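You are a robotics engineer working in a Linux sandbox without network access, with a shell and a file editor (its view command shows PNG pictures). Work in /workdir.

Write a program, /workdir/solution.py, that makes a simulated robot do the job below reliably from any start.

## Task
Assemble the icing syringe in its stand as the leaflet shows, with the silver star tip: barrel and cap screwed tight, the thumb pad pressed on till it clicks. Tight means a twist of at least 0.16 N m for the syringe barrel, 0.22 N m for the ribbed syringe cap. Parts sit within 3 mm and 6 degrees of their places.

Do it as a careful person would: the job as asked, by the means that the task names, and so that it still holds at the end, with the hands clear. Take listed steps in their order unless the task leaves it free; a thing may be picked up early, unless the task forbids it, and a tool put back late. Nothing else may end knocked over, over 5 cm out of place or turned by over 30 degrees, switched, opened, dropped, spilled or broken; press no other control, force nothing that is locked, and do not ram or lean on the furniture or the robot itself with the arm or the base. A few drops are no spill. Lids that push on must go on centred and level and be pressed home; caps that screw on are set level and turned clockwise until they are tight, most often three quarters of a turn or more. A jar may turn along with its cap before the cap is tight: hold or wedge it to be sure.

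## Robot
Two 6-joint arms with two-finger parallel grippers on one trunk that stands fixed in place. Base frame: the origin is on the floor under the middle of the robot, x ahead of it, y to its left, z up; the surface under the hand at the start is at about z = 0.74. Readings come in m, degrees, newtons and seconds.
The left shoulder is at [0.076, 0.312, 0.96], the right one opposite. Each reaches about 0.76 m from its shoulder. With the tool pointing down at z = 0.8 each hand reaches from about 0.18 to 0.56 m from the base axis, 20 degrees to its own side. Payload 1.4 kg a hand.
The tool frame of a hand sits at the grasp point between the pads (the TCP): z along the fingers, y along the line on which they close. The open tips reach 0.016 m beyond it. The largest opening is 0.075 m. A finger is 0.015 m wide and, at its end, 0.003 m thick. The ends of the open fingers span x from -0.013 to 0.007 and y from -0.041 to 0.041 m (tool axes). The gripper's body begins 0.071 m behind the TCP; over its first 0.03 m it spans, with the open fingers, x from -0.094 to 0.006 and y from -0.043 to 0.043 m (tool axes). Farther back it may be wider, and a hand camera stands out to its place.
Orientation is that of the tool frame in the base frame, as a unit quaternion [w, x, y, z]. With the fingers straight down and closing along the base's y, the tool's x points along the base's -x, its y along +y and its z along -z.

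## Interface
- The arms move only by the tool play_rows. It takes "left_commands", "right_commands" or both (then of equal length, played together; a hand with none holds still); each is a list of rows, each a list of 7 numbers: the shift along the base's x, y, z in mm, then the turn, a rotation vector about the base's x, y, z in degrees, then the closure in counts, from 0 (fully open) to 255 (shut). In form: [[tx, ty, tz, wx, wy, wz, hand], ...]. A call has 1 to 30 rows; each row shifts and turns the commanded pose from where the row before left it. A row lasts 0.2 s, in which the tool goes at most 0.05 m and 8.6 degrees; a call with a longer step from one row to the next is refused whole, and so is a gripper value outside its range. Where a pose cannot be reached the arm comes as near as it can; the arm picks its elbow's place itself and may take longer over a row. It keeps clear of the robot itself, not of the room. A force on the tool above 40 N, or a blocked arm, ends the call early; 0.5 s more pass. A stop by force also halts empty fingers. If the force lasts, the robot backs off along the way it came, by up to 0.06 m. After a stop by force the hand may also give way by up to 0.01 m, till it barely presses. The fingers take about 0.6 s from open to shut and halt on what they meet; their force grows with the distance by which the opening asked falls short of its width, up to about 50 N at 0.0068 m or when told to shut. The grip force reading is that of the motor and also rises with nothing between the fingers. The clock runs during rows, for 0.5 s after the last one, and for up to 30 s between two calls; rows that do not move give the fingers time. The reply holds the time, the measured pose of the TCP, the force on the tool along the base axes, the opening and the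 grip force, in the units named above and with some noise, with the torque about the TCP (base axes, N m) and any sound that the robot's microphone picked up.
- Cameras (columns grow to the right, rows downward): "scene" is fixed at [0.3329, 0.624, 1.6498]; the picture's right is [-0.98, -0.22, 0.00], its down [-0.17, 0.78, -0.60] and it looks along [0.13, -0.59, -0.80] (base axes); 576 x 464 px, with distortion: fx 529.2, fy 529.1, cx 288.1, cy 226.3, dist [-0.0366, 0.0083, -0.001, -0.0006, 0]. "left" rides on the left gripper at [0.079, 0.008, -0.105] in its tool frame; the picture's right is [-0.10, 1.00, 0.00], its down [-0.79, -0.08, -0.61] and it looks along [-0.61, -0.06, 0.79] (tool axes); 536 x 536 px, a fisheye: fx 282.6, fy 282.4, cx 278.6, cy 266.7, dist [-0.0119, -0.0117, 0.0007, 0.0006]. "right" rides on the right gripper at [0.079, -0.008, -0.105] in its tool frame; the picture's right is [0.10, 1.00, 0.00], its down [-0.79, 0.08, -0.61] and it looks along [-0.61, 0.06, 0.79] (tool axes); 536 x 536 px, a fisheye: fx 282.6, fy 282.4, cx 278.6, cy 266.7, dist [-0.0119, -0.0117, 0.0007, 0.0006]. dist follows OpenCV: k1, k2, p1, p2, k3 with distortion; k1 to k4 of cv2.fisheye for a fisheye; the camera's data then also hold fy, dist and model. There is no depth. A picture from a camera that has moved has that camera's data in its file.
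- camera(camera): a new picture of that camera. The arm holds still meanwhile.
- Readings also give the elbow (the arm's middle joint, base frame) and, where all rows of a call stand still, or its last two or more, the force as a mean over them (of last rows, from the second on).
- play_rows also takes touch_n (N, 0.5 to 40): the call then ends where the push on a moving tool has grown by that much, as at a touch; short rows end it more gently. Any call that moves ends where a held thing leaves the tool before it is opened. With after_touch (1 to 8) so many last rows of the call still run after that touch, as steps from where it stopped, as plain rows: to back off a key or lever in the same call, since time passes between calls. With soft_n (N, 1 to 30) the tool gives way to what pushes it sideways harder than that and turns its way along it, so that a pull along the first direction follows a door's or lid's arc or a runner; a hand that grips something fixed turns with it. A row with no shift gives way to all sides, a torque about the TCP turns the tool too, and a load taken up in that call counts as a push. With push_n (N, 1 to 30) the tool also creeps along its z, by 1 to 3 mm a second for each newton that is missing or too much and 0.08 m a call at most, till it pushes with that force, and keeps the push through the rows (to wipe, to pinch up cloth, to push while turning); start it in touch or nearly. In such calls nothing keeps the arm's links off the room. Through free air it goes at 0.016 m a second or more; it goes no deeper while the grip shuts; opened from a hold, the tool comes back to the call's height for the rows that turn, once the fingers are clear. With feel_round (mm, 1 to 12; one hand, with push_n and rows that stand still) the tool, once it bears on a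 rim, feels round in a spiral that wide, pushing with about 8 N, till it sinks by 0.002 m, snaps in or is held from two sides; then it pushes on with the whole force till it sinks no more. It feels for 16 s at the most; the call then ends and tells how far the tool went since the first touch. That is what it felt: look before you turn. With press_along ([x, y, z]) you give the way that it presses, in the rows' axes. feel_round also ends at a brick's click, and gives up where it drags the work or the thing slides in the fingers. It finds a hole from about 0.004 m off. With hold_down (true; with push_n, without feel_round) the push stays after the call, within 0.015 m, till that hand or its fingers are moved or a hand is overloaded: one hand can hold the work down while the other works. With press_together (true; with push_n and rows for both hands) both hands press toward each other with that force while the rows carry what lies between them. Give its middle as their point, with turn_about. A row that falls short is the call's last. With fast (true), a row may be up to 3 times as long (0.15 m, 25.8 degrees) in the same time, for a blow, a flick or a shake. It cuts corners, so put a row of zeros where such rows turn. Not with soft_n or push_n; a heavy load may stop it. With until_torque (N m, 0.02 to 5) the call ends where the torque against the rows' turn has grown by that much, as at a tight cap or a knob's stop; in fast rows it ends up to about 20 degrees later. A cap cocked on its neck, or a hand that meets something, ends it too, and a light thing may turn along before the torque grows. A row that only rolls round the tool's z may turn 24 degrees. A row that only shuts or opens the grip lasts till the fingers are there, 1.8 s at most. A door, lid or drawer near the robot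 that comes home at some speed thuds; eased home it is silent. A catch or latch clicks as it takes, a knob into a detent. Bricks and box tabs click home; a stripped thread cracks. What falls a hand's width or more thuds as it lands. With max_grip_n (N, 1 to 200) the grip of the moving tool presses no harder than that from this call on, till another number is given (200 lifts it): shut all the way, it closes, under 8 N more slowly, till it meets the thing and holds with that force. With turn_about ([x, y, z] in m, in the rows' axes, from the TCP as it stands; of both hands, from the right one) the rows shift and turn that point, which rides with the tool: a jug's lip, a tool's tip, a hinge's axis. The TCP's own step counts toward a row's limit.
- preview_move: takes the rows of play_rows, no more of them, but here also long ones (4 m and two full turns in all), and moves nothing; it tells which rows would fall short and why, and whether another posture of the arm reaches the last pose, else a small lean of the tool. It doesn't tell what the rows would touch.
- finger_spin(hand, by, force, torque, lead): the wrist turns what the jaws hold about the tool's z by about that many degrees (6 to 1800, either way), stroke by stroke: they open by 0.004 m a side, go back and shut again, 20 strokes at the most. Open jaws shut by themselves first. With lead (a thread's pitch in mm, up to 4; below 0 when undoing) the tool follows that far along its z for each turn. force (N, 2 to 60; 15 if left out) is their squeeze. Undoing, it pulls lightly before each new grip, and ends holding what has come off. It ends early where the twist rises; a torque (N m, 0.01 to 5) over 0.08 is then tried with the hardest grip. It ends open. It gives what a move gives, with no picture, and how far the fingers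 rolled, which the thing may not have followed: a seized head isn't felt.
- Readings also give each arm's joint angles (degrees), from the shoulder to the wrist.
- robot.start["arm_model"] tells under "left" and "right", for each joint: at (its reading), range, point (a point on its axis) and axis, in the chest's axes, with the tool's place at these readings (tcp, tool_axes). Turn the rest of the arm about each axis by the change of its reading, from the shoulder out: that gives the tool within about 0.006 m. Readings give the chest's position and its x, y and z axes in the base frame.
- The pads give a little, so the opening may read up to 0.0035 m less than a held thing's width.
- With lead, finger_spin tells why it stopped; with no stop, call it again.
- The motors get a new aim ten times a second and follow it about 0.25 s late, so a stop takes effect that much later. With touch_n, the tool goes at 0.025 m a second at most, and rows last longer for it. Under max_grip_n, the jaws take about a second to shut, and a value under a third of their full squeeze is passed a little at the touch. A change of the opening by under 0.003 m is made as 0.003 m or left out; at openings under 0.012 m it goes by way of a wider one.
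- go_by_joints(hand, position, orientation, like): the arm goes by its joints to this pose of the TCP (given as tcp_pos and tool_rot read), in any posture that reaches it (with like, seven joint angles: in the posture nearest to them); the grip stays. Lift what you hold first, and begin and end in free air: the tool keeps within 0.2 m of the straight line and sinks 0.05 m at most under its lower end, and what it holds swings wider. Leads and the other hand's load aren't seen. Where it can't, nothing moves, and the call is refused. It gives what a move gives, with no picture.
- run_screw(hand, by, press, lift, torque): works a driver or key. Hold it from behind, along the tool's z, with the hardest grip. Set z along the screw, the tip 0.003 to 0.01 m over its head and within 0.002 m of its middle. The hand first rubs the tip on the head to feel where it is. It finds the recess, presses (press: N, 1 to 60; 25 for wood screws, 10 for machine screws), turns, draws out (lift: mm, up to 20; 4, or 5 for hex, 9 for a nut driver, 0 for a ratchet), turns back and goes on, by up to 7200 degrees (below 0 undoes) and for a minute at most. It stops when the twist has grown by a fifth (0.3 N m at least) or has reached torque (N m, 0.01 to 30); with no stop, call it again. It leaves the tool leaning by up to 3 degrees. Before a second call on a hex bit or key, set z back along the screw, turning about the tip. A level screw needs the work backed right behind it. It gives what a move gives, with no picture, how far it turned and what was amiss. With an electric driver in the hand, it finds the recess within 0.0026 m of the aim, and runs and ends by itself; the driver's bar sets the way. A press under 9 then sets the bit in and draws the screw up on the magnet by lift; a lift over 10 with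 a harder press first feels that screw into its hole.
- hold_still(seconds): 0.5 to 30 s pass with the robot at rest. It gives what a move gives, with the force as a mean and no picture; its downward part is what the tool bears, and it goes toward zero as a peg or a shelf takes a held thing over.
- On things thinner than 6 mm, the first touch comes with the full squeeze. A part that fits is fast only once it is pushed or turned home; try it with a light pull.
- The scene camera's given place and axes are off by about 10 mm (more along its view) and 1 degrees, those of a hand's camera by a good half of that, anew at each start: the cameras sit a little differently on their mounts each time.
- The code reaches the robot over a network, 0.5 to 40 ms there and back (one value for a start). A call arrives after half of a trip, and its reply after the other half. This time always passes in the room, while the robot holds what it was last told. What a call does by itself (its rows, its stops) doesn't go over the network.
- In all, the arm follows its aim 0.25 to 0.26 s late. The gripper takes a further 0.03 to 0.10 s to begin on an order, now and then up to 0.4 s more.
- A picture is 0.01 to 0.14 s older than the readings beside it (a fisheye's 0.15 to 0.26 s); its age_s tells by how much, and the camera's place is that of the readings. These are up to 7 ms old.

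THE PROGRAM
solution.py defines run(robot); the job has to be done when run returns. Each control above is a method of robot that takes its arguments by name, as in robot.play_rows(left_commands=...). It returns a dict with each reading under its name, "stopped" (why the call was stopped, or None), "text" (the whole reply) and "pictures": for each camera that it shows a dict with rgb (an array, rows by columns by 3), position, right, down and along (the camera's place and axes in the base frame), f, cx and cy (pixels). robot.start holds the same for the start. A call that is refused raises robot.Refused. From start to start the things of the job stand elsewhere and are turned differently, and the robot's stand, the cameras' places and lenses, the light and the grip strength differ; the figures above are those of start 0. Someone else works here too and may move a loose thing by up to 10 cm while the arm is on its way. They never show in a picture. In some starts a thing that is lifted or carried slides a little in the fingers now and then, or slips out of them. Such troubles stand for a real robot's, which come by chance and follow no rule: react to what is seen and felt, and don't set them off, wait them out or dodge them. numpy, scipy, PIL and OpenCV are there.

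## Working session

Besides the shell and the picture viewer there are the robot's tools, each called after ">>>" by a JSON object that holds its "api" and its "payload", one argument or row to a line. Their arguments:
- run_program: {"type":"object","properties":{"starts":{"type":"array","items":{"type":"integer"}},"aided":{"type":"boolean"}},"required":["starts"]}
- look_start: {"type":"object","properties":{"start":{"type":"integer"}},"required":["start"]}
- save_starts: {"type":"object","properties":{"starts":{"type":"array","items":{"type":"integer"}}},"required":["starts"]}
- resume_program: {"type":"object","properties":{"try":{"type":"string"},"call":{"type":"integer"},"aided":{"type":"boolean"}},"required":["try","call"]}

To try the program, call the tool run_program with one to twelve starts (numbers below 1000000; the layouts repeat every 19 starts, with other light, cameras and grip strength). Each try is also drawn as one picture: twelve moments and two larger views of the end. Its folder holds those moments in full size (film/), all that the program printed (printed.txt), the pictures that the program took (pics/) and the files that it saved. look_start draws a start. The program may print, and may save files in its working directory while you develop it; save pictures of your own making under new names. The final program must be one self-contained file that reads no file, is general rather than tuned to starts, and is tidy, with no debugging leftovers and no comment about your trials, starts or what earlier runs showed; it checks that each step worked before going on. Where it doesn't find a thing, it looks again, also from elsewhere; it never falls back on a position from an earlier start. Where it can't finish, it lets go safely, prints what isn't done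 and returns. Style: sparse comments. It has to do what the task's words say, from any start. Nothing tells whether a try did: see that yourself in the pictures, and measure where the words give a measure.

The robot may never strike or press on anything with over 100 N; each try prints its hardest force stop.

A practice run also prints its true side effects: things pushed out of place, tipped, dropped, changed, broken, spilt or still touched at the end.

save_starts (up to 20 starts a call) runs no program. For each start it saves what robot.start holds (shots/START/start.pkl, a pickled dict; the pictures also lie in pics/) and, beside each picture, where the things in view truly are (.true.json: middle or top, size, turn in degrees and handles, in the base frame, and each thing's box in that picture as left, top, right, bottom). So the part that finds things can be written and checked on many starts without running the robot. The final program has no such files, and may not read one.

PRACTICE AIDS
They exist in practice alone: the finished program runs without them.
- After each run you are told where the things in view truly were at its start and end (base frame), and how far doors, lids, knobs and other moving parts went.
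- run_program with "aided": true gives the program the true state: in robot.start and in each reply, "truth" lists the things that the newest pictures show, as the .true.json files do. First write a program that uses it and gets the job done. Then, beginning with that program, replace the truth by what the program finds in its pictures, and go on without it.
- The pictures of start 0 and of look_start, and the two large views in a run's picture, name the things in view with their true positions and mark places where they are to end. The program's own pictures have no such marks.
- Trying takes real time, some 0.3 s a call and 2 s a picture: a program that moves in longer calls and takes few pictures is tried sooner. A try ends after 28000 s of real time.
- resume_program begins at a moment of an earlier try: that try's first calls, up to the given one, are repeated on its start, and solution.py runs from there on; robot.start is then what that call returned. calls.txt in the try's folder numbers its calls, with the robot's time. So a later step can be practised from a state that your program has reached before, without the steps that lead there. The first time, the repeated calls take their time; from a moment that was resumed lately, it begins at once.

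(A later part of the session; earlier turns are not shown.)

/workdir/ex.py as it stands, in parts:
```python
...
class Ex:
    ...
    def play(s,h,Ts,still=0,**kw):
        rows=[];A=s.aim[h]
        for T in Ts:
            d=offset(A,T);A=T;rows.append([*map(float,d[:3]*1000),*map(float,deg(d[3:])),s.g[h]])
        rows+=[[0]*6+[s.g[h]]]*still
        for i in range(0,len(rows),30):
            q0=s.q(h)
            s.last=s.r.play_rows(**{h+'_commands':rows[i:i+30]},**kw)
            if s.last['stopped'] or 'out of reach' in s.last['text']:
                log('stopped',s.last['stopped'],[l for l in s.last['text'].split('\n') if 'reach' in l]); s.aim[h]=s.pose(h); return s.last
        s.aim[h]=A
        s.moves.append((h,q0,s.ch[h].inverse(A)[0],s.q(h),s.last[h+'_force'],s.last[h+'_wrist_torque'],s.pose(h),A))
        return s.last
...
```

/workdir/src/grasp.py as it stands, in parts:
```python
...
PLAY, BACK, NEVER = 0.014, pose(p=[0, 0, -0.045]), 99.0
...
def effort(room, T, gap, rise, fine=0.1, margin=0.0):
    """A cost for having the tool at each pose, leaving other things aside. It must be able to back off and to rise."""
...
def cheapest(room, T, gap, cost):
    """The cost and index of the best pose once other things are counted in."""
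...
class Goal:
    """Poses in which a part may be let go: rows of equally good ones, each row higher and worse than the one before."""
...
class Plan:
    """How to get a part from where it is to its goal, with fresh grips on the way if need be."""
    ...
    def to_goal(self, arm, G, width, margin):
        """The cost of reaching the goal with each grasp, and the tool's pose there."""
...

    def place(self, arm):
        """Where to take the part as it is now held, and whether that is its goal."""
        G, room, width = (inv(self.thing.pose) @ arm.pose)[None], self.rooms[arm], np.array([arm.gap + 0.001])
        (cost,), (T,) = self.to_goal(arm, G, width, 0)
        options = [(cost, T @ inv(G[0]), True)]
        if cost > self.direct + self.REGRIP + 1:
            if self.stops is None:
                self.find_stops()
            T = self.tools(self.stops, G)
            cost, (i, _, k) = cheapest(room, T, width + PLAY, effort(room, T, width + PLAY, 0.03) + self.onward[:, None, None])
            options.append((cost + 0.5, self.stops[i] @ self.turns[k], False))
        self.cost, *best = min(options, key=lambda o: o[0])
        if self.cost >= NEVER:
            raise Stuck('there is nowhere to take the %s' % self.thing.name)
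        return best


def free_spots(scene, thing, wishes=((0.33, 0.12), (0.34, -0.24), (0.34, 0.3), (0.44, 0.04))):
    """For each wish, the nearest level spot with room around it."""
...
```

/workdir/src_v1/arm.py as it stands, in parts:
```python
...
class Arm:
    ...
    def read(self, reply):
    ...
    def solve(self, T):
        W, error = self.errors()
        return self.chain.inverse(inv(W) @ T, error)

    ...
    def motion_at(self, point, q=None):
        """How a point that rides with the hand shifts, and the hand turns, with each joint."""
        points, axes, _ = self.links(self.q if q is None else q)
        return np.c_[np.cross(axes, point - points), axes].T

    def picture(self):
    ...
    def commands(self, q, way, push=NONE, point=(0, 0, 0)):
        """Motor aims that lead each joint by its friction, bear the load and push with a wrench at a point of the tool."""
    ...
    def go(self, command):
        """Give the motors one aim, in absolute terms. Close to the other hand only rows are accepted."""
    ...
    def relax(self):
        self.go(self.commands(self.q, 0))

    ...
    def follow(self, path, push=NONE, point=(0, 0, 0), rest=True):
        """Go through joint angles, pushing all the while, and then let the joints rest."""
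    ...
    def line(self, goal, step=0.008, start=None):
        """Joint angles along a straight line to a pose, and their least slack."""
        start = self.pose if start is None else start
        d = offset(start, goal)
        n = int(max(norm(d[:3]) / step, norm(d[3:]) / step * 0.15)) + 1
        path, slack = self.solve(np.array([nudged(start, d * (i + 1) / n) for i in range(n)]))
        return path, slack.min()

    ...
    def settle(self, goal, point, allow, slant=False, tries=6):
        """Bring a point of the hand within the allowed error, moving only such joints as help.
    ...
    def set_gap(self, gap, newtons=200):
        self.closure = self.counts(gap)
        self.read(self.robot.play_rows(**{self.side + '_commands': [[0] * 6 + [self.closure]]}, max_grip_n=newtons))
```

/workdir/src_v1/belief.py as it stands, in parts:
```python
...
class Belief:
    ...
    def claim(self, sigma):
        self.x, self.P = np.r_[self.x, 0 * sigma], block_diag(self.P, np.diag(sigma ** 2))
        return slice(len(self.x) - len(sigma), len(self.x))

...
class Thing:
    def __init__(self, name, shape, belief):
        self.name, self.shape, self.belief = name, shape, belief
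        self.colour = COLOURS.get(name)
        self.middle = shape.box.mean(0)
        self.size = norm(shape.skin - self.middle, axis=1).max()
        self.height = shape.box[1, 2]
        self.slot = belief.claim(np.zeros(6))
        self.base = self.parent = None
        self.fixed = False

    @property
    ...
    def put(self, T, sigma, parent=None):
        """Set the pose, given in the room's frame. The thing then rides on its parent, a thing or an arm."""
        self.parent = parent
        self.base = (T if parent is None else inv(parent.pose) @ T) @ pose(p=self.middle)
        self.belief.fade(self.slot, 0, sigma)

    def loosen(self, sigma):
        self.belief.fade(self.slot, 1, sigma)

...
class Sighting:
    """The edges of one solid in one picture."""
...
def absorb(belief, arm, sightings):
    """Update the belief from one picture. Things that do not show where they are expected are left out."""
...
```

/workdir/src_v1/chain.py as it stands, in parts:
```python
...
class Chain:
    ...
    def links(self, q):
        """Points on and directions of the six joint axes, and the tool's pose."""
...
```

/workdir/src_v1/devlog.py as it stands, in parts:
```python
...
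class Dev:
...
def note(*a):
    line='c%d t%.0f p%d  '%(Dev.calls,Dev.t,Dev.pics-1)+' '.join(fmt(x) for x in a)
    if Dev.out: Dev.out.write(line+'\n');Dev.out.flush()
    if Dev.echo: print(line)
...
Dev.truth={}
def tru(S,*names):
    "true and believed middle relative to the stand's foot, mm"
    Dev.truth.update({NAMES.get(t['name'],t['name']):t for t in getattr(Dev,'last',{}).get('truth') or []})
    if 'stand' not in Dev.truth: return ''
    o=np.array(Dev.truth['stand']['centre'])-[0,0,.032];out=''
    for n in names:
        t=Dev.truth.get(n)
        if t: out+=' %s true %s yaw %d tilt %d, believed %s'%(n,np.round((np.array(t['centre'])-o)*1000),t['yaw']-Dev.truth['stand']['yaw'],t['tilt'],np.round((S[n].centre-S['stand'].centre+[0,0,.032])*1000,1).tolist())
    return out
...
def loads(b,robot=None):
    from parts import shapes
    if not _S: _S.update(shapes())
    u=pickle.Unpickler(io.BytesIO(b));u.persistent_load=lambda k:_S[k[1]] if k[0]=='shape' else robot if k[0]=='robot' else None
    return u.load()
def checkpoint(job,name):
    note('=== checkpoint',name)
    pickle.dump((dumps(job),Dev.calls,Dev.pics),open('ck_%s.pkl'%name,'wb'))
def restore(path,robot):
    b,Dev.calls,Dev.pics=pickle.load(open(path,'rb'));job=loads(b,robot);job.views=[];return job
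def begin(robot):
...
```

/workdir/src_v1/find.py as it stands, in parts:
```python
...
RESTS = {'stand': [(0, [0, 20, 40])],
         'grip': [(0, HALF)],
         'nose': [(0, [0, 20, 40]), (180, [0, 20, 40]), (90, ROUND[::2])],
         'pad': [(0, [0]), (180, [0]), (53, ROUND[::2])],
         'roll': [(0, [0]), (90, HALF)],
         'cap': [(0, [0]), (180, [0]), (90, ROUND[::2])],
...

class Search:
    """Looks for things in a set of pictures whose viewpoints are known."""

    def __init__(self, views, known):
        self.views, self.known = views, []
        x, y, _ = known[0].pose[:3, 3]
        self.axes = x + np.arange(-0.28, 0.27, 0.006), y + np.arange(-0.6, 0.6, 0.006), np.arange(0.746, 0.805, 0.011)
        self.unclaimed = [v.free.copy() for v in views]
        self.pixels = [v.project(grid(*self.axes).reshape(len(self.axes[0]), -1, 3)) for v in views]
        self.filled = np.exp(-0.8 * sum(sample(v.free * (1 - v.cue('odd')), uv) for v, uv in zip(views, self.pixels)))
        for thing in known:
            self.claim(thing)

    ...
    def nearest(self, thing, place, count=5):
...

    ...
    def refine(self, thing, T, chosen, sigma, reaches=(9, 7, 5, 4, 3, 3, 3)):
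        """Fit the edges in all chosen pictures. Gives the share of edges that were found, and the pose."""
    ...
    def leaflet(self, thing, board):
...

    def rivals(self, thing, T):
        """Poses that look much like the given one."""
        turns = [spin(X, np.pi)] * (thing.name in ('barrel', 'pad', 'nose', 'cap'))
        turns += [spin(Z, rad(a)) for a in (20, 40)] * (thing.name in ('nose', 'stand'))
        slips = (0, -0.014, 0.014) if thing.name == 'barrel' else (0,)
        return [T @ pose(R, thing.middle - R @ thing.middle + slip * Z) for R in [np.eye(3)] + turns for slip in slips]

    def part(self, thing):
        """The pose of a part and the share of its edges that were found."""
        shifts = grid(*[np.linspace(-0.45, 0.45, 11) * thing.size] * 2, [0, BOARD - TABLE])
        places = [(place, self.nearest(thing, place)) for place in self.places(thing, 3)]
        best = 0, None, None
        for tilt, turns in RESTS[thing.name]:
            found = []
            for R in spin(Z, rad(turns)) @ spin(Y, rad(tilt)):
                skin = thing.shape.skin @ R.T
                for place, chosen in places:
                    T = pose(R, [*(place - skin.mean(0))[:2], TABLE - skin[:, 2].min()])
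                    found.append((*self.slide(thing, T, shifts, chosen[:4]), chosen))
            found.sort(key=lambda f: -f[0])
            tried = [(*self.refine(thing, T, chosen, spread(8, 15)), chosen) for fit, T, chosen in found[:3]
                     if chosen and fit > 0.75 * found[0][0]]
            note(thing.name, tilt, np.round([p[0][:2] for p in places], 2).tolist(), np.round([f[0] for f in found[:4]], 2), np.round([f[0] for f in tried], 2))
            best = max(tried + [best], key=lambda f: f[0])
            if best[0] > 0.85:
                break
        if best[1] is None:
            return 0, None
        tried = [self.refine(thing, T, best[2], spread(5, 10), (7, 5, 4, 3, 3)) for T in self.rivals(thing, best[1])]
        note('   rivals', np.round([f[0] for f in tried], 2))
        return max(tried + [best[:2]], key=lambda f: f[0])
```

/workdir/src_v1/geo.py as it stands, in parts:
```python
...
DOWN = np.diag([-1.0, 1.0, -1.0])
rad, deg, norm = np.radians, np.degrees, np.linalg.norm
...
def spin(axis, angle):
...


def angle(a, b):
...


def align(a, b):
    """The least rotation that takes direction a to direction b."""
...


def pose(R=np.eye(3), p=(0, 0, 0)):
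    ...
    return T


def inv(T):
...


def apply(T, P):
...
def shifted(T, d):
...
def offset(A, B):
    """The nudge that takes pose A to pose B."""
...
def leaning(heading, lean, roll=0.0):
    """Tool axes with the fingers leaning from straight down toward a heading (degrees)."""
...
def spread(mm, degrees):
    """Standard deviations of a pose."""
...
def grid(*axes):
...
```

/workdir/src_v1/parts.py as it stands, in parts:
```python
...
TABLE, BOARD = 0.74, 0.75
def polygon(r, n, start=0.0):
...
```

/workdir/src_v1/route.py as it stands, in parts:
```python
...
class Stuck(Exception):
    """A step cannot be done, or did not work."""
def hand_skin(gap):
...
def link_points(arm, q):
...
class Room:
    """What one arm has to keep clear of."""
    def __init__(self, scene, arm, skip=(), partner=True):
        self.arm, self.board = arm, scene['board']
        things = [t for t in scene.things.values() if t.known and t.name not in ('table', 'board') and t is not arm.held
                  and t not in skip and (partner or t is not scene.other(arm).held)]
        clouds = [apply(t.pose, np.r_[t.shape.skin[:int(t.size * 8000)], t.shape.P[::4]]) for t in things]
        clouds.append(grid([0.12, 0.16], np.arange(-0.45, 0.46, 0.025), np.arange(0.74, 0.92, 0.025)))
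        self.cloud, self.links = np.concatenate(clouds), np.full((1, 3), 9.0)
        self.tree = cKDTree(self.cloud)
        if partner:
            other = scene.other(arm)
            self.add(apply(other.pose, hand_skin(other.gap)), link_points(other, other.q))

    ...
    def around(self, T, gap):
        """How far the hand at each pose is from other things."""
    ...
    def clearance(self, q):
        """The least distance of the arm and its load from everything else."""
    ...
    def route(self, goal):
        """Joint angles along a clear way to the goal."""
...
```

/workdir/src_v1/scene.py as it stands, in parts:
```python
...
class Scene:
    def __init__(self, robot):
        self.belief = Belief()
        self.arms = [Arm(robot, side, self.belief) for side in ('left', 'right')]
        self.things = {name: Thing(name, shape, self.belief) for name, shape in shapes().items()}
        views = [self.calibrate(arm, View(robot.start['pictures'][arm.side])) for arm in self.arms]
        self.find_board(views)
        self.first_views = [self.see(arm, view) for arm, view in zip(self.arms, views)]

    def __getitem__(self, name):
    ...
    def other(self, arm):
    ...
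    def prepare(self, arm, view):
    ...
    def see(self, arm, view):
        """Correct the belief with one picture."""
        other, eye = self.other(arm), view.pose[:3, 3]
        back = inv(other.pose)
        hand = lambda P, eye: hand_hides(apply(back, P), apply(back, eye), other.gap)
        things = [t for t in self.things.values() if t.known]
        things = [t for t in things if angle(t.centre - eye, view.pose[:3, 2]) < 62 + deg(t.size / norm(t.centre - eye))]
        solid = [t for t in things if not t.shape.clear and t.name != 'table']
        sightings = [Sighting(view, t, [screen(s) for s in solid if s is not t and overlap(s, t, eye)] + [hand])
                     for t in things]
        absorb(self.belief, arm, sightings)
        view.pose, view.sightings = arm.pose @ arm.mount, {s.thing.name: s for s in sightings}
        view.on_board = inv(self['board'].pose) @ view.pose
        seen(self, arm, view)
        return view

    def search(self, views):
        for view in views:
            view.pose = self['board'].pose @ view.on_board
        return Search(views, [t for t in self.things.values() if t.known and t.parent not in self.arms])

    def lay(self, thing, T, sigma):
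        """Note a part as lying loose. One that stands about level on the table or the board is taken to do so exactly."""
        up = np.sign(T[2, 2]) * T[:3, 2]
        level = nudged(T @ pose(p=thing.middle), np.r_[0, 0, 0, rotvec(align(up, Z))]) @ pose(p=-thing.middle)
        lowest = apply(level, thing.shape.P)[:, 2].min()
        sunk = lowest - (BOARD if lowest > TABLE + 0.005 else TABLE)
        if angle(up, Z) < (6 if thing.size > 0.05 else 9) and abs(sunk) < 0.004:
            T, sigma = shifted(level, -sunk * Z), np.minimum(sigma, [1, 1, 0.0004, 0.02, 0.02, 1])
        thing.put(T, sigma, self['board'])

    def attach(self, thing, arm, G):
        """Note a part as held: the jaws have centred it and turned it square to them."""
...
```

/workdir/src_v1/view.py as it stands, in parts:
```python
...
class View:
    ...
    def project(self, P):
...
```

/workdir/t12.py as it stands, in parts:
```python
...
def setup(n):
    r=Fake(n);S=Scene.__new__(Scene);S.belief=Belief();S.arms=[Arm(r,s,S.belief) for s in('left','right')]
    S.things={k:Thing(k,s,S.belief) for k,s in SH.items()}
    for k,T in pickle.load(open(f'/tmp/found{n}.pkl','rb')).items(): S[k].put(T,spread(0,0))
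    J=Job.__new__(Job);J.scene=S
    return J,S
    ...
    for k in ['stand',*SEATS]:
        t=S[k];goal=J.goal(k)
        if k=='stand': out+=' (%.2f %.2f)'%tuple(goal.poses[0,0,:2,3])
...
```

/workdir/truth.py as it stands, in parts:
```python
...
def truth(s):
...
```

```bash
cd /workdir && python - <<'EOF'
import re
s=open('src/scene.py').read()
s=s.replace("""        self.first_views = [self.see(arm, view) for arm, view in zip(self.arms, views)]
""","""        for arm, view in zip(self.arms, views):
            self.see(arm, view)
""")
a=s.index("    def search(self, views):");b=s.index("    def lay(self")
s=s[:a]+'''    def reconsider(self, arm, view, thing, guesses, sigma):
        """Try other poses of a thing against a picture, and keep the one that fits clearly best."""
        belief, usual = self.belief, view.sightings[thing.name]
        first = thing.base, belief.x, belief.P
        best = usual.score + 0.08, usual, *first
        for T in guesses:
            belief.x, belief.P = first[1].copy(), first[2].copy()
            thing.put(T, sigma, thing.parent)
            trial = Sighting(view, thing, usual.screens)
            absorb(belief, arm, [trial])
            note('      guess', thing.name, usual.score, trial.score, trial.count, offset(T, thing.pose))
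            if trial.score > best[0] and trial.count > 0.6 * usual.count:
                best = trial.score, trial, thing.base, belief.x, belief.P
        view.sightings[thing.name], thing.base, belief.x, belief.P = best[1:]

    def locate(self, views):
        """Find the leaflet and the loose parts: where they were if they still show there, else anywhere on the table."""
        for view in views:
            view.pose = self['board'].pose @ view.on_board
            if view.load is not None:
                cv2.fillConvexPoly(view.free, cv2.convexHull(np.int32(view.load)), 0)
        search, doubtful = Search(views, [self[name] for name in ('table', 'board', 'block', 'plain tip')]), []

        def accept(thing, merit, T):
            note('found', thing.name, merit, None if T is None else T[:3, 3], tru(self, thing.name, room=T))
            thing.merit = merit
            if T is not None:
                self.lay(thing, T, spread(3, 4) if thing.name in RESTS else spread(4, 1))
                for part in self.things.values():
                    if thing in (part, part.parent):
                        search.claim(part)

        for thing in map(self.things.get, ('leaflet', *RESTS)):
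            if thing.parent in (None, self['board']):
                found = search.again(thing) if thing.known else (0, None)
                accept(thing, *found) if found[0] > 0.6 and found[0] > 0.8 * thing.merit else doubtful.append((thing, found))
        for thing, found in doubtful:
            fresh = search.part(thing) if thing.name in RESTS else search.leaflet(thing, self['board'])
            accept(thing, *max(found, fresh, key=lambda f: f[0]))

'''+s[b:]
s=s.replace("""        view.on_board = inv(self['board'].pose) @ view.pose
""","""        view.on_board = inv(self['board'].pose) @ view.pose
        view.load = arm.held and view.project(apply(arm.held.pose, arm.held.shape.P))
""")
open('src/scene.py','w').write(s)

s=open('src/find.py').read()
s=s.replace("np.arange(-0.28, 0.27, 0.006)","np.arange(-0.31, 0.27, 0.006)")
a=s.index("    def rivals(self");b=s.index("    def part(self")
s=s[:a]+'''    def again(self, thing):
        """How well a thing fits near where it was."""
        chosen = self.nearest(thing, thing.centre)
        return self.refine(thing, thing.pose, chosen, spread(5, 8 if thing.name in RESTS else 1)) if chosen else (0, None)

'''+s[b:]
s=s.replace("self.rivals(thing, best[1])","rivals(thing, best[1])")
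s=s.replace('''

class Search:''','''

def rivals(thing, T):
    """The given pose and those that look much like it."""
    turns = [spin(X, np.pi)] * (thing.name in ('barrel', 'pad', 'nose', 'cap'))
    turns += [spin(Z, rad(a)) for a in (20, 40)] * (thing.name in ('nose', 'stand'))
    slips = (0, -0.014, 0.014) if thing.name == 'barrel' else (0,)
    return [T @ pose(R, thing.middle - R @ thing.middle + slip * Z) for R in [np.eye(3)] + turns for slip in slips]


class Search:''')
open('src/find.py','w').write(s)

s=open('src/belief.py').read()
s=s.replace("        self.fixed = False\n","        self.merit = 0.0\n")
open('src/belief.py','w').write(s)

s=open('src/route.py').read()
s=s.replace("""        things = [t for t in scene.things.values() if t.known and t.name not in ('table', 'board') and t is not arm.held
                  and t not in skip and (partner or t is not scene.other(arm).held)]
""","""        skip = [*skip, *filter(None, [arm.held, not partner and scene.other(arm).held])]
        things = [t for t in scene.things.values() if t.known and t.name not in ('table', 'board')
                  and t not in skip and not (t.parent in skip and t.parent.parent is arm)]
""")
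open('src/route.py','w').write(s)

s=open('src/grasp.py').read()
s=s.replace('''    def place(self, arm):
        """Where to take the part as it is now held, and whether that is its goal."""''','''    def place(self, arm, regrip=False):
        """Where to take the part as it is now held, and whether that is its goal."""''')
s=s.replace("""        (cost,), (T,) = self.to_goal(arm, G, width, 0)
""","""        (cost,), (T,) = self.to_goal(arm, G, width, 0)
        cost += 20 * regrip
""")
open('src/grasp.py','w').write(s)

s=open('src/devlog.py').read()
s=s.replace('''def tru(S,*names):''','''def tru(S,*names,room=None):''')
s=s.replace('''    if 'stand' not in Dev.truth: return \'\'
''','''    if room is not None:
        t=Dev.truth.get(names[0]);from geo import apply,angle
        return '' if not t else 'err %s tilt %.0f true %d'%(np.round((apply(room,S[names[0]].middle)-t['centre'])*1000).astype(int).tolist(),angle(room[:3,2],[0,0,1]),t['tilt'])
    if 'stand' not in Dev.truth: return \'\'
''')
s=s.replace("job=loads(b,robot);job.views=[];return job","job=loads(b,robot);return job")
open('src/devlog.py','w').write(s)
EOF
cat > src/work.py <<'EOF'
from scene import *
from grasp import *

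SURVEY = np.array([(0.47, 0.5, 0.93, 12), (0.48, 0.3, 0.93, 12), (0.47, 0.08, 0.93, 12), (0.33, 0.12, 0.94, 0),
                   (0.27, 0.43, 0.97, 0)])
ELSEWHERE = np.array([(0, 0, 0, 0), (-0.04, 0.09, -0.01, -8), (0.04, -0.03, -0.02, 12)])
SQUEEZE = {'roll': 4, 'stand': 50}
FAINT = {'barrel': 0.6, 'tip': 0.75, 'stand': 0.75}


class Worker:
    """Looks for parts, picks them up and puts them down."""

    def __init__(self, robot):
        self.scene, self.surveys = Scene(robot), 0

    def look(self, arm, *things, guesses=None):
        """Take a picture. The given things have to show where they are believed to be, or close by."""
        scene = self.scene
        if arm.held:
            arm.held.loosen(spread(0.4, 2) if arm.held.name == 'stand' else spread(0.15, 0.4))
        for thing in scene.things.values():
            if thing.name in RESTS and thing.parent is scene['board']:
                rolls = abs(thing.pose[2, 2]) < 0.7
                thing.loosen(spread(np.array([0.6, 0.6, 0.1]), 0.7) if rolls else spread(0.05, 0.05))
        view = scene.see(arm, scene.prepare(arm, arm.picture()))
        for thing in things:
            if thing.name in view.sightings and view.sightings[thing.name].count > 8:
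                share = lambda: view.sightings[thing.name].score / FAINT.get(thing.name, 1)
                if guesses:
                    scene.reconsider(arm, view, thing, guesses, spread(3, 5))
                if share() < 0.55:
                    slip = spread(np.array([5, 0.5, 5]), np.array([2, 12, 2]))
                    scene.reconsider(arm, view, thing, [thing.pose], slip if thing is arm.held else spread(7, 10))
                note('   watch', thing.name, share(), view.sightings[thing.name].count)
                if share() < 0.3:
                    raise Stuck('the %s is not where it was' % thing.name)
        return view

    def travel(self, arm, T, least=-0.005):
        (q, slack), room = arm.solve(T), Room(self.scene, arm)
        if slack < 0 or room.clearance(q[None])[0] < least:
            raise Stuck('the %s hand cannot get to where it is needed' % arm.side)
        if abs(q - arm.q).max() > rad(1.5) and not arm.follow(room.route(q)):
            raise Stuck('the %s arm was stopped on its way' % arm.side)

    def hover(self, arm, x, y, z, lean):
        p = np.array([x, y * arm.sign, z])
        d = p - arm.chain.base
        self.travel(arm, pose(leaning(0.5 * deg(np.arctan2(d[1], d[0])), lean), p), 0.015)

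    def park(self, arm):
        self.hover(arm, *SURVEY[-1])

    def straight(self, arm, T, step=0.008):
        path, slack = arm.line(T, step)
        if slack < -1 or not arm.follow(path):
            raise Stuck('the %s arm cannot go straight on' % arm.side)

    def withdraw(self, arm):
        """Back the hand off along its fingers, and farther if it still straddles something tall."""
        backs = arm.pose @ pose(p=np.outer(np.arange(0.005, 0.09 if arm.pose[2, 2] < -0.7 else 0.05, 0.01), -Z))
        backs = backs[np.minimum.accumulate(arm.solve(backs)[1]) > 0]
        if len(backs):
            clear = Room(self.scene, arm).around(backs, 0) > 0.012
            clear[:4], clear[-1] = False, True
            self.straight(arm, backs[np.argmax(clear)])

    def survey(self):
        """Look over the whole table, from other places each time, and find the loose parts."""
        views, shift = [], ELSEWHERE[self.surveys % len(ELSEWHERE)]
        self.surveys += 1
        for arm in self.scene.arms:
            self.park(arm)
        for arm in self.scene.arms:
            for stop in SURVEY[:-1] + shift:
                with suppress(Stuck):
                    self.hover(arm, *stop)
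                    views.append(self.look(arm))
            self.park(arm)
            views.append(self.look(arm))
        self.scene.locate(views)

    def pick(self, thing, arm, G, width):
        """Take a part up. Gives False if from close by it turns out to lie otherwise than was thought."""
        arm.set_gap(width + PLAY)
        self.park(self.scene.other(arm))
        planned = thing.pose @ G
        self.travel(arm, planned @ BACK)
        self.look(arm, thing, guesses=rivals(thing, thing.pose)[1:])
        for back in (0.015, 0):
            moved = offset(planned, thing.pose @ G)
            if norm(moved[:3]) > 0.012 or norm(moved[3:]) > rad(12):
                note('MOVED', moved)
                self.withdraw(arm)
                return False
            self.straight(arm, thing.pose @ G @ pose(p=-back * Z), 0.004 + 0.25 * back)
            self.look(arm, thing)
        arm.settle(thing.pose @ G, (thing.pose @ G)[:3, 3], spread(np.array([1.5, 1.5, 1.2]), 2))
        note('  settled', offset(thing.pose @ G, arm.pose))
        arm.set_gap(width - 0.0035 if thing.name == 'roll' else 0, SQUEEZE.get(thing.name, 25))
        note('  gap', arm.gap, width, arm.reply[arm.side + '_grasp_force'])
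        if not -0.0055 < arm.gap - width < 0.004:
            arm.set_gap(max(width, arm.gap) + PLAY)
            raise Stuck('the fingers did not get hold of the %s' % thing.name)
        self.scene.attach(thing, arm, G)
        arm.bearing, arm.width = True, arm.gap
        self.straight(arm, shifted(arm.pose, 0.03 * Z))
        self.look(arm, thing)
        note('  in hand', offset(inv(G), inv(arm.pose) @ thing.pose), 'gap', arm.gap)
        return True

    def tool_for(self, arm, T):
        return T @ inv(arm.held.pose) @ arm.pose

    def set_down(self, arm, T):
        thing = arm.held
        self.travel(arm, self.tool_for(arm, shifted(T, 0.03 * Z)))
        self.look(arm, thing)
        self.straight(arm, self.tool_for(arm, shifted(T, 0.006 * Z)))
        self.look(arm, thing)
        self.straight(arm, self.tool_for(arm, shifted(T, -0.003 * Z)), 0.003)
        note('  down', offset(T, thing.pose))
        self.let_go(arm)
        self.scene.lay(thing, thing.pose, spread(2, 3))
        self.withdraw(arm)
        self.look(arm, thing)
        note('  left', offset(T, thing.pose))

    def let_go(self, arm):
        if arm.held:
            arm.held.put(arm.held.pose, spread(2, 3), self.scene['board'])
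        arm.held, arm.bearing = None, False
        arm.relax()
        arm.set_gap(arm.gap + PLAY + 0.002)

    def bring(self, thing, goal, regrip=False):
        """Get the part into a hand that can take it to the goal. Gives the arm and the part's pose there."""
        if not thing.known or thing.merit < 0.4:
            raise Stuck('the %s was not found' % thing.name)
        plan = Plan(self.scene, thing, goal)
        for _ in range(8):
            arm = thing.parent
            if arm not in self.scene.arms:
                arm, G, width = plan.pick()
                note('pick', thing.name, arm.side, plan.cost, 'beta', angle(G[:3, 2], -Z), apply(G, [0, 0, 0]))
                regrip = False
                if not self.pick(thing, arm, G, width):
                    continue
            T, final = plan.place(arm, regrip)
            note('place', final, plan.cost)
            if final:
                return arm, T
            self.set_down(arm, T)
        raise Stuck('no useful grip on the %s was found' % thing.name)
EOF
cat > src/job.py <<'EOF'
from work import *

# Heights of a part's foot in the stand: once in place, where it first meets its mate, where it is clear of
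# everything, and where the hand may let go of it; and how far the fingers may lean from its axis.
Seat = namedtuple('Seat', 'seat meet clear releases steepest', defaults=[180])
SEATS = {'nose': Seat(0.056, 0.064, 0.081, [0.0565]),
         'tip': Seat(0.0418, 0.084, 0.1, [0.045, 0.05, 0.056, 0.062, 0.068]),
         'barrel': Seat(0.076, 0.086, 0.11, [0.085], 1),
         'roll': Seat(0.095, 0.186, 0.202, [0.137, 0.142, 0.147, 0.153, 0.16]),
         'plunger': Seat(0.157, 0.187, 0.202, [0.161, 0.167, 0.173]),
         'grip': Seat(0.1683, 0.188, 0.253, [0.171, 0.175, 0.179]),
         'cap': Seat(0.1775, 0.218, 0.253, [0.1865], 1),
         'pad': Seat(0.2345, 0.241, 0.255, [0.235], 60)}
SCREWED, PITCH, CAP_TOP = ('barrel', 'cap'), 0.003, 0.1945
FINGERTIPS = np.array([0.004, 0, 0.015])


class Job(Worker):
    """The steps of the leaflet."""

    def __init__(self, robot):
        super().__init__(robot)
        self.stand, self.turn = self.scene['stand'], np.eye(3)

    def level(self, z, aside=(0, 0)):
        return self.stand.pose @ pose(self.turn, [*aside, z])

    def height(self, thing):
        return (inv(self.stand.pose) @ thing.pose)[2, 3]

    def off_axis(self, thing):
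        return norm(apply(inv(self.stand.pose), thing.centre)[:2])

    def goal(self, name):
        if name == 'stand':
            x = max(0.28, self.scene['board'].pose[0, 3] - 0.25)
            wish = x, np.sqrt(max(0.34 ** 2 - (x - 0.06) ** 2, 0.03)) - 0.3
            return Goal(pose(p=free_spots(self.scene, self.stand, [wish]))[None], 0.03)
        seat, turns = SEATS[name], spin(Z, rad(np.arange(0, 180, 15) if name == 'grip' else [0]))
        goal = Goal(self.stand.pose @ pose(turns, np.reshape(seat.releases, (-1, 1, 1)) * Z),
                    seat.clear - seat.releases[0], seat.steepest)
        if name == 'pad':
            left = self.scene.arms[0]
            T = self.stand.pose @ self.stem_grasp(left)
            goal.sides, goal.other_hand = ('right',), (apply(T, hand_skin(0.012)), link_points(left, left.solve(T)[0]))
        return goal

    def place_stand(self, regrip):
        """Stand it level within reach: the finished syringe is too tall to be worked on farther out."""
        for _ in range(3):
            goal = self.goal('stand') if self.stand.known else None
            if (goal and self.stand.parent is self.scene['board'] and angle(self.stand.pose[:3, 2], Z) < 3
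                    and norm(self.stand.pose[:3, 3] - goal.poses[0, 0, :3, 3]) < 0.035):
                return
            self.set_down(*self.bring(self.stand, goal, regrip))
        raise Stuck('the stand does not stay where it is put')

    def fetch(self, name, regrip):
        """Bring a part over the stand. Gives the arm and the height at which to let go."""
        thing, seat = self.scene[name], SEATS[name]
        arm, T = self.bring(thing, self.goal(name), regrip)
        T = inv(self.stand.pose) @ T
        self.turn, release = T[:3, :3], T[2, 3]
        if T[2, 2] < 0:
            flip = pose(DOWN, thing.height * Z)
            thing.put(thing.pose @ flip, spread(0.7, 1), arm)
            self.turn, release = (T @ flip)[:3, :3], (T @ flip)[2, 3]
        if name == 'pad':
            self.park(arm)
            self.steady_plunger(self.scene.other(arm))
        if self.off_axis(thing) > 0.012 or self.height(thing) > seat.clear:
            self.travel(arm, self.tool_for(arm, self.level(seat.clear)))
            self.look(arm, thing, self.stand)
        return arm, release

    def line_up(self, arm, T, height):
        """Hold the part just above pose T, so that the shoulder alone lands it there."""
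        tool = self.tool_for(arm, T)
        q = arm.solve(tool)[0]
        q[1] += height / arm.motion_at(T[:3, 3], q)[2, 1]
        above = arm.links(q)[2]
        if abs(offset(arm.pose, above)[:3]).max() > 0.003:
            self.straight(arm, above, 0.004)
        arm.settle(above, (above @ inv(tool) @ T)[:3, 3], spread(np.array([150, 150, 400]) * height, np.array([1.3, 1.3, 0.7])), True)

    def enter(self, arm, z, aside):
        """Line the held part up and land it where it meets its mate, at height z."""
        thing = arm.held
        for height in (0.01, 0.004):
            self.line_up(arm, self.level(z, aside), height)
            if height > 0.005:
                self.look(arm, thing, self.stand)
        q, point = arm.q.copy(), thing.pose[:3, 3]
        note('  above', offset(self.level(z), thing.pose), tru(self.scene, thing.name))
        q[1] += (self.level(z - 0.003)[2, 3] - point[2]) / arm.motion_at(point)[2, 1]
        arm.go(arm.commands(q, np.eye(6)[1], np.r_[-1.5 * Z, 0, 0, 0], apply(inv(arm.pose), point)))
        note('  landed', offset(self.level(z), thing.pose), tru(self.scene, thing.name))

    def lower(self, arm, poses, newtons=0):
        path = arm.solve(self.tool_for(arm, poses))[0]
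        if not arm.follow(path, np.r_[-newtons * Z, 0, 0, 0], (inv(arm.pose) @ arm.held.pose)[:3, 3], rest=False):
            raise Stuck('the %s hand was stopped over the stand' % arm.side)

    def descend(self, arm, z):
        """Lower the held part in short steps, twisting it to and fro where it catches. Tells whether it got to height z."""
        thing, aim = arm.held, self.height(arm.held)
        while aim > z:
            aim = max(aim - 0.005, z)
            self.lower(arm, np.array([self.level(aim + 0.0025), self.level(aim)]))
            note('  lowered', aim, offset(self.level(aim), thing.pose), arm.force[2], tru(self.scene, thing.name))
            if self.height(thing) > aim + 0.0025:
                if thing.name in SCREWED and aim < z + 0.004:
                    return True
                twists = pose(spin(Z, rad([7, 14, 20, 14, 7, 0, -7, -14, -20, -14, -7, 0])))
                self.lower(arm, self.level(self.height(thing) - 0.002) @ twists, 1.5)
                note('  wriggled', offset(self.level(aim), thing.pose), tru(self.scene, thing.name))
                if self.height(thing) > aim + 0.0025:
                    return False
        return True

    def put_in(self, arm, release):
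        thing, seat = arm.held, SEATS[arm.held.name]
        for aside in [(0, 0), (0, 0), *polygon(0.0012, 3), *polygon(0.002, 4, 1)]:
            self.enter(arm, seat.meet, aside)
            if self.descend(arm, release):
                arm.relax()
                self.look(arm)
                if self.height(thing) < release + 0.0045:
                    return
            note('RETRY', thing.name, offset(self.level(release), thing.pose))
            thing.loosen(spread(1, 2))
            self.straight(arm, self.tool_for(arm, self.level(seat.meet + 0.012)), 0.004)
            self.look(arm, thing, self.stand)
        raise Stuck('the %s does not go in' % thing.name)

    def leave(self, arm, thing, z):
        """Let go of a part that is now in the stand."""
        self.let_go(arm)
        thing.put(self.level(z), spread(0.7, 1.5), self.stand)
        if thing.name in ('nose', 'tip', 'roll'):
            thing.colour = thing.colour if thing.name == 'nose' else None

    def check(self, arm, thing):
        """See that a part sits in its place."""
        seat = SEATS[thing.name]
        view = self.look(arm)
        if thing.name in view.sightings:
            self.scene.reconsider(arm, view, thing, [self.level(z) for z in (seat.seat, seat.meet)], spread(3, 6))
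        s = view.sightings.get(thing.name)
        note('CHECK', thing.name, s and (round(s.score, 2), int(s.count)), offset(self.level(seat.seat), thing.pose), tru(self.scene, thing.name))
        if abs(self.height(thing) - seat.seat) > 0.0035 or angle(thing.pose[:3, 2], self.stand.pose[:3, 2]) > 7:
            thing.put(thing.pose, spread(2, 3), self.scene['board'])
            raise Stuck('the %s does not sit in its place' % thing.name)

    def turn_to(self, arm, roll, z, newtons=0):
        """Turn the hand about the stand's axis until its last joint is at the given angle. Gives the twist felt and the turn."""
        stand, by = self.stand.pose, roll - arm.q[5]
        for _ in range(3):
            t = np.linspace(0, 1, int(abs(by) / rad(6)) + 2)[1:]
            path = arm.solve(stand @ pose(spin(Z, by * t), np.outer(t, (z - self.hold[2, 3]) * Z)) @ self.hold)[0]
            by += roll - path[-1, 5]
        self.hold = inv(stand) @ arm.links(path[-1])[2]
        if not arm.follow(path, np.r_[-newtons * Z, 0, 0, 0], rest=not newtons):
            raise Stuck('the %s hand was stopped while turning' % arm.side)
        return arm.reply[arm.side + '_wrist_torque'][2], by

    def screw(self, arm, thing):
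        """Turn a part clockwise, stroke by stroke, until the twist shows that it is tight."""
        seat, turns, twists = SEATS[thing.name], 0, []
        self.hold = inv(self.stand.pose) @ self.tool_for(arm, self.level(seat.releases[0]))
        top = self.hold[2, 3]
        while turns < 5:
            while arm.q[5] > rad(-100):
                sunk = min(PITCH * turns, seat.releases[0] - seat.seat)
                twist, by = self.turn_to(arm, max(arm.q[5] - rad(30), rad(-108)), top - sunk, 2.5)
                turns, twists = turns - by / 2 / np.pi, twists + [twist]
                note('  turned', turns, twist, offset(self.stand.pose @ self.hold, arm.pose), tru(self.scene, thing.name))
                if twist > max(0.45, np.median(twists) + 0.33):
                    note('TIGHT', thing.name, turns, twist, np.median(twists))
                    return self.leave(arm, thing, seat.seat)
            self.leave(arm, thing, seat.releases[0] - min(PITCH * turns, seat.releases[0] - seat.seat))
            self.hold = pose(align(self.hold[:3, 2], -Z) @ self.hold[:3, :3], self.hold[2, 3] * Z)
            self.turn_to(arm, rad(108), self.hold[2, 3])
            self.look(arm)
            note('  regrip', offset(self.stand.pose @ self.hold, arm.pose), tru(self.scene, thing.name))
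            arm.set_gap(0, 20 if turns < 3.4 else 35)
        raise Stuck('the %s does not get tight' % thing.name)

    def stem_grasp(self, arm):
        """The tool's pose, in the stand's frame, for gripping the stem from the side with the fingers on the cap."""
        heading, lean = grid(np.arange(0, 360, 5), [72, 78, 84]).T
        R = leaning(heading, lean)
        G = pose(R, np.outer(CAP_TOP - R[:, 2] @ [0.007, 0, 0.0155], Z) - 0.005 * R[:, :, 2] * [1, 1, 0])
        room = Room(self.scene, arm, [self.scene['plunger'], self.scene['cap']], False)
        T, gap = self.stand.pose @ G, 0.012 + PLAY
        cost, (i,) = cheapest(room, T, gap, effort(room, T, gap, 0.01) + (84 - lean) / 50)
        if cost >= NEVER:
            raise Stuck('the stem of the plunger is out of reach')
        return G[i]

    def steady_plunger(self, arm):
        """Hold the stem with the fingers resting on the cap, so that no push reaches the roll."""
        G = self.stem_grasp(arm)
        at = lambda back, up: shifted(self.stand.pose @ G @ pose(p=-back * Z), up * Z)
        arm.set_gap(0.012 + PLAY)
        self.travel(arm, at(0.045, 0.005))
        for back in (0.02, 0):
            self.look(arm, self.scene['cap'])
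            self.straight(arm, at(back, 0.005), 0.005)
        self.look(arm)
        arm.settle(at(0, 0.003), at(0, 0.003)[:3, 3], spread(np.array([1.5, 1.5, 2]), 2))
        arm.follow(arm.line(at(0, -0.002), 0.003)[0], np.r_[-0.5 * Z, 0, 0, 0], rest=False)
        note('  on cap', offset(at(0, 0), arm.pose), arm.force, tru(self.scene, 'plunger'))
        arm.set_gap(0, 50)
        note('  stem', arm.gap, offset(at(0, 0), arm.pose), tru(self.scene, 'plunger'))
        if not 0.007 < arm.gap < 0.015:
            raise Stuck('the fingers did not get hold of the stem')

    def press(self, arm, pad):
        """Press the pad on with the shut fingertips, harder and harder until it clicks."""
        arm.set_gap(0, 10)
        d = pad.centre - arm.chain.base
        R = leaning(deg(np.arctan2(d[1], d[0])), 10)
        at = lambda up: pose(R, apply(pad.pose, pad.height * Z) + up * Z - R @ FINGERTIPS)
        self.travel(arm, at(0.02))
        self.look(arm, pad)
        self.straight(arm, at(0.004))
        arm.settle(at(0.004), apply(at(0.004), FINGERTIPS), spread(np.array([1.5, 1.5, 2]), 3))
        clicked = False
        for newtons in (0, 5, 10, 15, 19, 23, 27, 30):
            done = arm.follow(arm.line(at(-0.001))[0], np.r_[-newtons * Z, 0, 0, 0], FINGERTIPS, rest=False)
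            note('  press', newtons, offset(at(0), arm.pose), arm.force.tolist(), tru(self.scene, 'pad', 'plunger'))
            clicked = any(sound in arm.reply['text'] for sound in ('snap', 'click'))
            if clicked or not done:
                break
        self.straight(arm, at(0.025))
        if not clicked:
            raise Stuck('the pad did not click')

    def fit(self, name, regrip):
        thing = self.scene[name]
        arm, release = self.fetch(name, regrip)
        self.put_in(arm, release)
        if name in SCREWED:
            self.screw(arm, thing)
        else:
            self.leave(arm, thing, SEATS[name].seat)
        self.withdraw(arm)
        self.check(arm, thing)
        if name == 'pad':
            self.press(arm, thing)
            self.let_go(self.scene.other(arm))
            self.withdraw(self.scene.other(arm))

    def recover(self):
        """Get the hands clear after something went wrong, and look at everything afresh."""
        for arm in self.scene.arms:
            arm.relax()
            if arm.held and arm.gap < arm.width - 0.004:
                lost, arm.held, arm.bearing = arm.held, None, False
                lost.put(shifted(lost.pose, (TABLE - lost.pose[2, 3]) * Z), spread(0, 0), self.scene['board'])
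            with suppress(Stuck):
                if arm.held:
                    self.straight(arm, shifted(arm.pose, 0.03 * Z))
                else:
                    self.let_go(arm)
                    self.withdraw(arm)
        self.survey()

    def work(self, names):
        for name in names:
            checkpoint(self, name)
            for attempt in range(4):
                try:
                    if attempt:
                        self.recover()
                    self.place_stand(False)
                    self.fit(name, attempt > 1)
                    note('DONE', name, tru(self.scene, name))
                    break
                except Stuck as trouble:
                    note('STUCK', trouble)
                    return
        for arm in self.scene.arms:
            self.park(arm)
EOF
python - <<'EOF'
s=open('/workdir/src/geo.py').read()
s="from collections import namedtuple\nfrom contextlib import suppress\n\n"+s
open('/workdir/src/geo.py','w').write(s)
s=open('/workdir/src/devlog.py').read()
s+="builtins.checkpoint=checkpoint\n"
open('/workdir/src/devlog.py','w').write(s)
s=open('/workdir/t12.py').read()
s=s.replace("J=Job.__new__(Job);J.scene=S","J=Job.__new__(Job);J.scene=S;J.stand=S['stand']")
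s=s.replace("t=S[k];goal=J.goal(k)","t=S[k]\n        try: goal=J.goal(k)\n        except Stuck as e: out+=' GOAL!!!';continue")
open('/workdir/t12.py','w').write(s)
EOF
export OMP_NUM_THREADS=1 OPENBLAS_NUM_THREADS=1
(python t12.py 0 1 2 3 4 5 6 7 8 9 > /tmp/a.txt 2>&1 &  python t12.py 10 11 12 13 14 15 16 17 18 > /tmp/b.txt 2>&1; wait); cat /tmp/a.txt /tmp/b.txt
```

```text
 0 (0.28 -0.04) |sta L0.7 b24 l24>24 |nos L1.1 b0 l0>0 |tip L1.3 b12 l12>12+11 |bar L2.7 b60 l30>60 R0.4 b0 l0>0 |rol L1.5 b24 l24>24+16 |plu R0.8 b36 l36>36 |gri R2.2 b12 l12>12+4 |cap R1.7 b0 l3>0 |pad R6.5 b132 l50>36 R2.3 b48 l48>48 34s
 1 (0.28 -0.04) |sta L0.7 b24 l24>24 |nos L2.6 b0 l1>0 |tip L1.3 b12 l13>12+11 |bar L4.1 b84 l6>84 R0.4 b0 l0>0 |rol L1.6 b24 l25>24+16 |plu R0.7 b12 l12>12 |gri R1.8 b12 l12>12+4 |cap R1.8 b0 l2>0 |pad R1.7 b24 l23>24 31s
 2 (0.28 -0.04) |sta R0.7 b24 l24>24 |nos L1.9 b12 l12>12 |tip L1.4 b12 l12>12+11 |bar L2.7 b48 l42>48 L0.6 b0 l0>0 |rol L1.5 b24 l24>24+16 |plu R2.2 b60 l39>60 |gri R1.6 b12 l12>12+4 |cap R3.9 b36 l26>36 R1.6 b0 l0>0 |pad R1.7 b24 l23>24 34s
 3 (0.28 -0.04) |sta L0.9 b36 l36>36 |nos L1.8 b12 l13>12 |tip L1.2 b12 l11>12+11 |bar L5.3 b108 l18>18 L2.4 b60 l30>60 R0.4 b0 l0>0 |rol L1.5 b24 l24>24+16 |plu R5.0 b108 l37>9 L1.9 b84 l15>84 |gri R1.6 b12 l12>12+4 |cap R1.8 b0 l2>0 |pad R1.7 b24 l23>24 37s
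 4 (0.28 -0.04) |sta R0.7 b24 l24>24 |nos R1.1 b0 l1>0 |tip L1.5 b24 l21>24+11 |bar STUCK!!! |rol L1.6 b24 l24>24+16 |plu R0.7 b24 l24>24 |gri R1.6 b12 l12>12+4 |cap R3.8 b24 l22>24 R1.6 b0 l0>0 |pad R1.7 b24 l24>24 35s
 5 (0.28 -0.04) |sta R1.1 b36 l35>36 |nos L1.3 b0 l1>0 |tip L1.3 b12 l12>12+11 |bar L5.1 b96 l7>6 L2.5 b60 l30>60 R0.4 b0 l0>0 |rol L1.6 b24 l24>24+16 |plu R0.7 b24 l24>24 |gri R1.6 b12 l12>12+4 |cap R2.1 b0 l2>0 |pad R1.7 b24 l23>24 33s
 6 (0.32 -0.08) |sta R0.7 b24 l24>24 |nos L1.4 b12 l5>12 |tip L1.4 b24 l24>24+11 |bar L3.1 b72 l31>72 R0.4 b0 l0>0 |rol L1.6 b36 l37>36+10 |plu R0.9 b36 l36>36 |gri R1.7 b12 l31>12+4 |cap R1.9 b0 l2>0 |pad R2.4 b36 l39>36 27s
 7 (0.28 -0.04) |sta L1.1 b36 l29>36 |nos L1.0 b0 l16>0 |tip L1.2 b12 l11>12+11 |bar L2.7 b60 l40>60 R0.4 b0 l0>0 |rol L2.2 b132 l42>48+10 |plu R2.3 b84 l25>84 |gri R1.7 b12 l12>12+4 |cap R1.7 b0 l2>0 |pad R1.8 b24 l20>24 31s
 8 (0.28 -0.04) |sta L0.8 b24 l24>24 |nos L2.0 b12 l12>12 |tip L1.3 b12 l12>12+11 |bar L5.1 b96 l6>6 L2.5 b60 l30>60 R0.4 b0 l0>0 |rol L1.5 b24 l25>24+16 |plu R0.7 b24 l25>24 |gri R1.7 b12 l13>12+4 |cap R3.7 b24 l22>24 R1.6 b0 l0>0 |pad R1.7 b24 l23>24 35s
 9 (0.28 -0.04) |sta L0.8 b24 l24>24 |nos L1.0 b0 l17>0 |tip L1.3 b12 l13>12+11 |bar L2.9 b48 l34>48 L0.5 b0 l0>0 |rol L1.6 b24 l24>24+16 |plu R0.7 b12 l12>12 |gri R1.6 b12 l13>12+4 |cap R3.8 b36 l18>36 R1.6 b0 l0>0 |pad R1.7 b24 l25>24 39s
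10 (0.32 -0.08) |sta L0.7 b24 l24>24 |nos L1.4 b0 l15>0 |tip L1.8 b36 l34>36+11 |bar L2.8 b48 l42>48 R0.6 b0 l0>0 |rol L1.7 b36 l37>36+10 |plu R0.7 b24 l24>24 |gri R1.7 b12 l12>12+4 |cap R1.6 b0 l14>0 |pad R3.1 b60 l13>60 29s
11 (0.28 -0.04) |sta L1.0 b36 l36>36 |nos L1.1 b0 l1>0 |tip L1.4 b12 l12>12+11 |bar L2.9 b48 l42>48 L0.6 b0 l0>0 |rol L1.6 b24 l24>24+16 |plu R0.7 b24 l24>24 |gri R1.7 b12 l26>12+4 |cap R1.8 b0 l2>0 |pad R1.7 b24 l23>24 31s
12 (0.28 -0.04) |sta R0.6 b12 l12>12 |nos STUCK!!! |tip L6.0 b120 l37>38 L1.9 b48 l34>48+11 |bar L2.7 b48 l42>48 L0.6 b0 l0>0 |rol L1.5 b24 l25>24+16 |plu R5.1 b132 l34>33 L2.8 b84 l15>84+12 |gri R1.6 b12 l12>12+4 |cap R1.7 b0 l2>0 |pad R1.7 b24 l24>24 35s
13 (0.28 -0.04) |sta L0.7 b12 l12>12 |nos L1.6 b0 l0>0 |tip L5.2 b120 l36>38 L2.1 b48 l34>48+11 |bar L2.9 b48 l42>48 L0.6 b0 l0>0 |rol L1.5 b24 l25>24+16 |plu L2.3 b60 l39>60+6 |gri R1.9 b24 l16>24+4 |cap R1.7 b0 l2>0 |pad R1.8 b24 l26>24 38s
14 (0.28 -0.04) |sta L0.8 b24 l24>24 |nos L1.1 b0 l19>0 |tip L1.3 b12 l12>12+11 |bar L3.2 b84 l26>84 R0.4 b0 l0>0 |rol L2.3 b132 l43>48+10 |plu R0.7 b24 l24>24 |gri R1.6 b12 l12>12+4 |cap R1.7 b0 l2>0 |pad R1.7 b24 l23>24 35s
15 (0.28 -0.04) |sta L0.7 b24 l24>24 |nos L1.1 b0 l21>0 |tip L2.1 b48 l35>48+11 |bar L2.8 b48 l42>48 L0.6 b0 l0>0 |rol L2.2 b120 l30>60+16 |plu R0.8 b36 l36>36 |gri R1.6 b12 l12>12+4 |cap R1.9 b0 l2>0 |pad R1.8 b24 l21>24 32s
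16 (0.28 -0.04) |sta R1.4 b48 l40>48 |nos L1.2 b0 l0>0 |tip L1.8 b48 l36>48+11 |bar L3.4 b60 l33>60 L0.6 b0 l0>0 |rol L1.5 b24 l24>24+16 |plu L0.8 b24 l25>24 |gri R1.5 b12 l12>12+4 |cap R1.7 b0 l2>0 |pad R1.7 b24 l28>24 31s
17 (0.28 -0.04) |sta L1.0 b36 l28>36 |nos L1.2 b0 l1>0 |tip L1.2 b12 l11>12+11 |bar L2.7 b72 l26>72 R0.4 b0 l0>0 |rol L2.2 b132 l42>48+10 |plu R0.6 b12 l12>12 |gri R1.6 b12 l13>12+4 |cap R1.7 b0 l2>0 |pad R1.6 b24 l23>24 31s
18 (0.28 -0.04) |sta R0.7 b24 l24>24 |nos STUCK!!! |tip L1.3 b12 l12>12+11 |bar R2.8 b36 l55>36 R0.4 b0 l0>0 |rol L1.5 b24 l25>24+16 |plu R0.7 b24 l24>24 |gri R1.6 b12 l13>12+4 |cap R1.6 b0 l2>0 |pad R1.8 b24 l24>24 34s
```

```bash
cd /workdir && ls src && cat > solution.py <<'EOF'
import sys,os
os.environ['OMP_NUM_THREADS']=os.environ['OPENBLAS_NUM_THREADS']='1'
sys.path[:0]=['/workdir/src']
from devlog import *
from job import *
def run(robot):
    robot=begin(robot)
    w=Job(robot);w.survey()
    w.work(list(SEATS))
EOF
cat > sm.sh <<'EOF'
#!/bin/bash
# sm.sh run [pattern]: one-line events of all starts of a run
for d in runs/$1*; do echo "== $d"; grep -E "${2:-STUCK|RETRY|MOVED|TIGHT|CHECK|TEXT|REFUSED|Error}" $d/log.txt | sed 's/, / /g;s/  */ /g;s/\.\]/]/g;s/\. / /g;s/believed/b/;s/ t[0-9]* p/ p/;s/ yaw -*[0-9]*//' | cut -c1-${3:-140}; tail -1 $d/log.txt | cut -c1-60; grep -A12 Traceback $d/printed.txt | tail -5; done
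EOF
chmod +x sm.sh; python -c "
import sys;sys.path[:0]=['src']
import devlog,job;print('ok')"
```

```text
__pycache__
arm.py
belief.py
chain.py
devlog.py
find.py
geo.py
grasp.py
hand.py
job.py
lens.py
parts.py
route.py
scene.py
shape.py
view.py
work.py
ok
```

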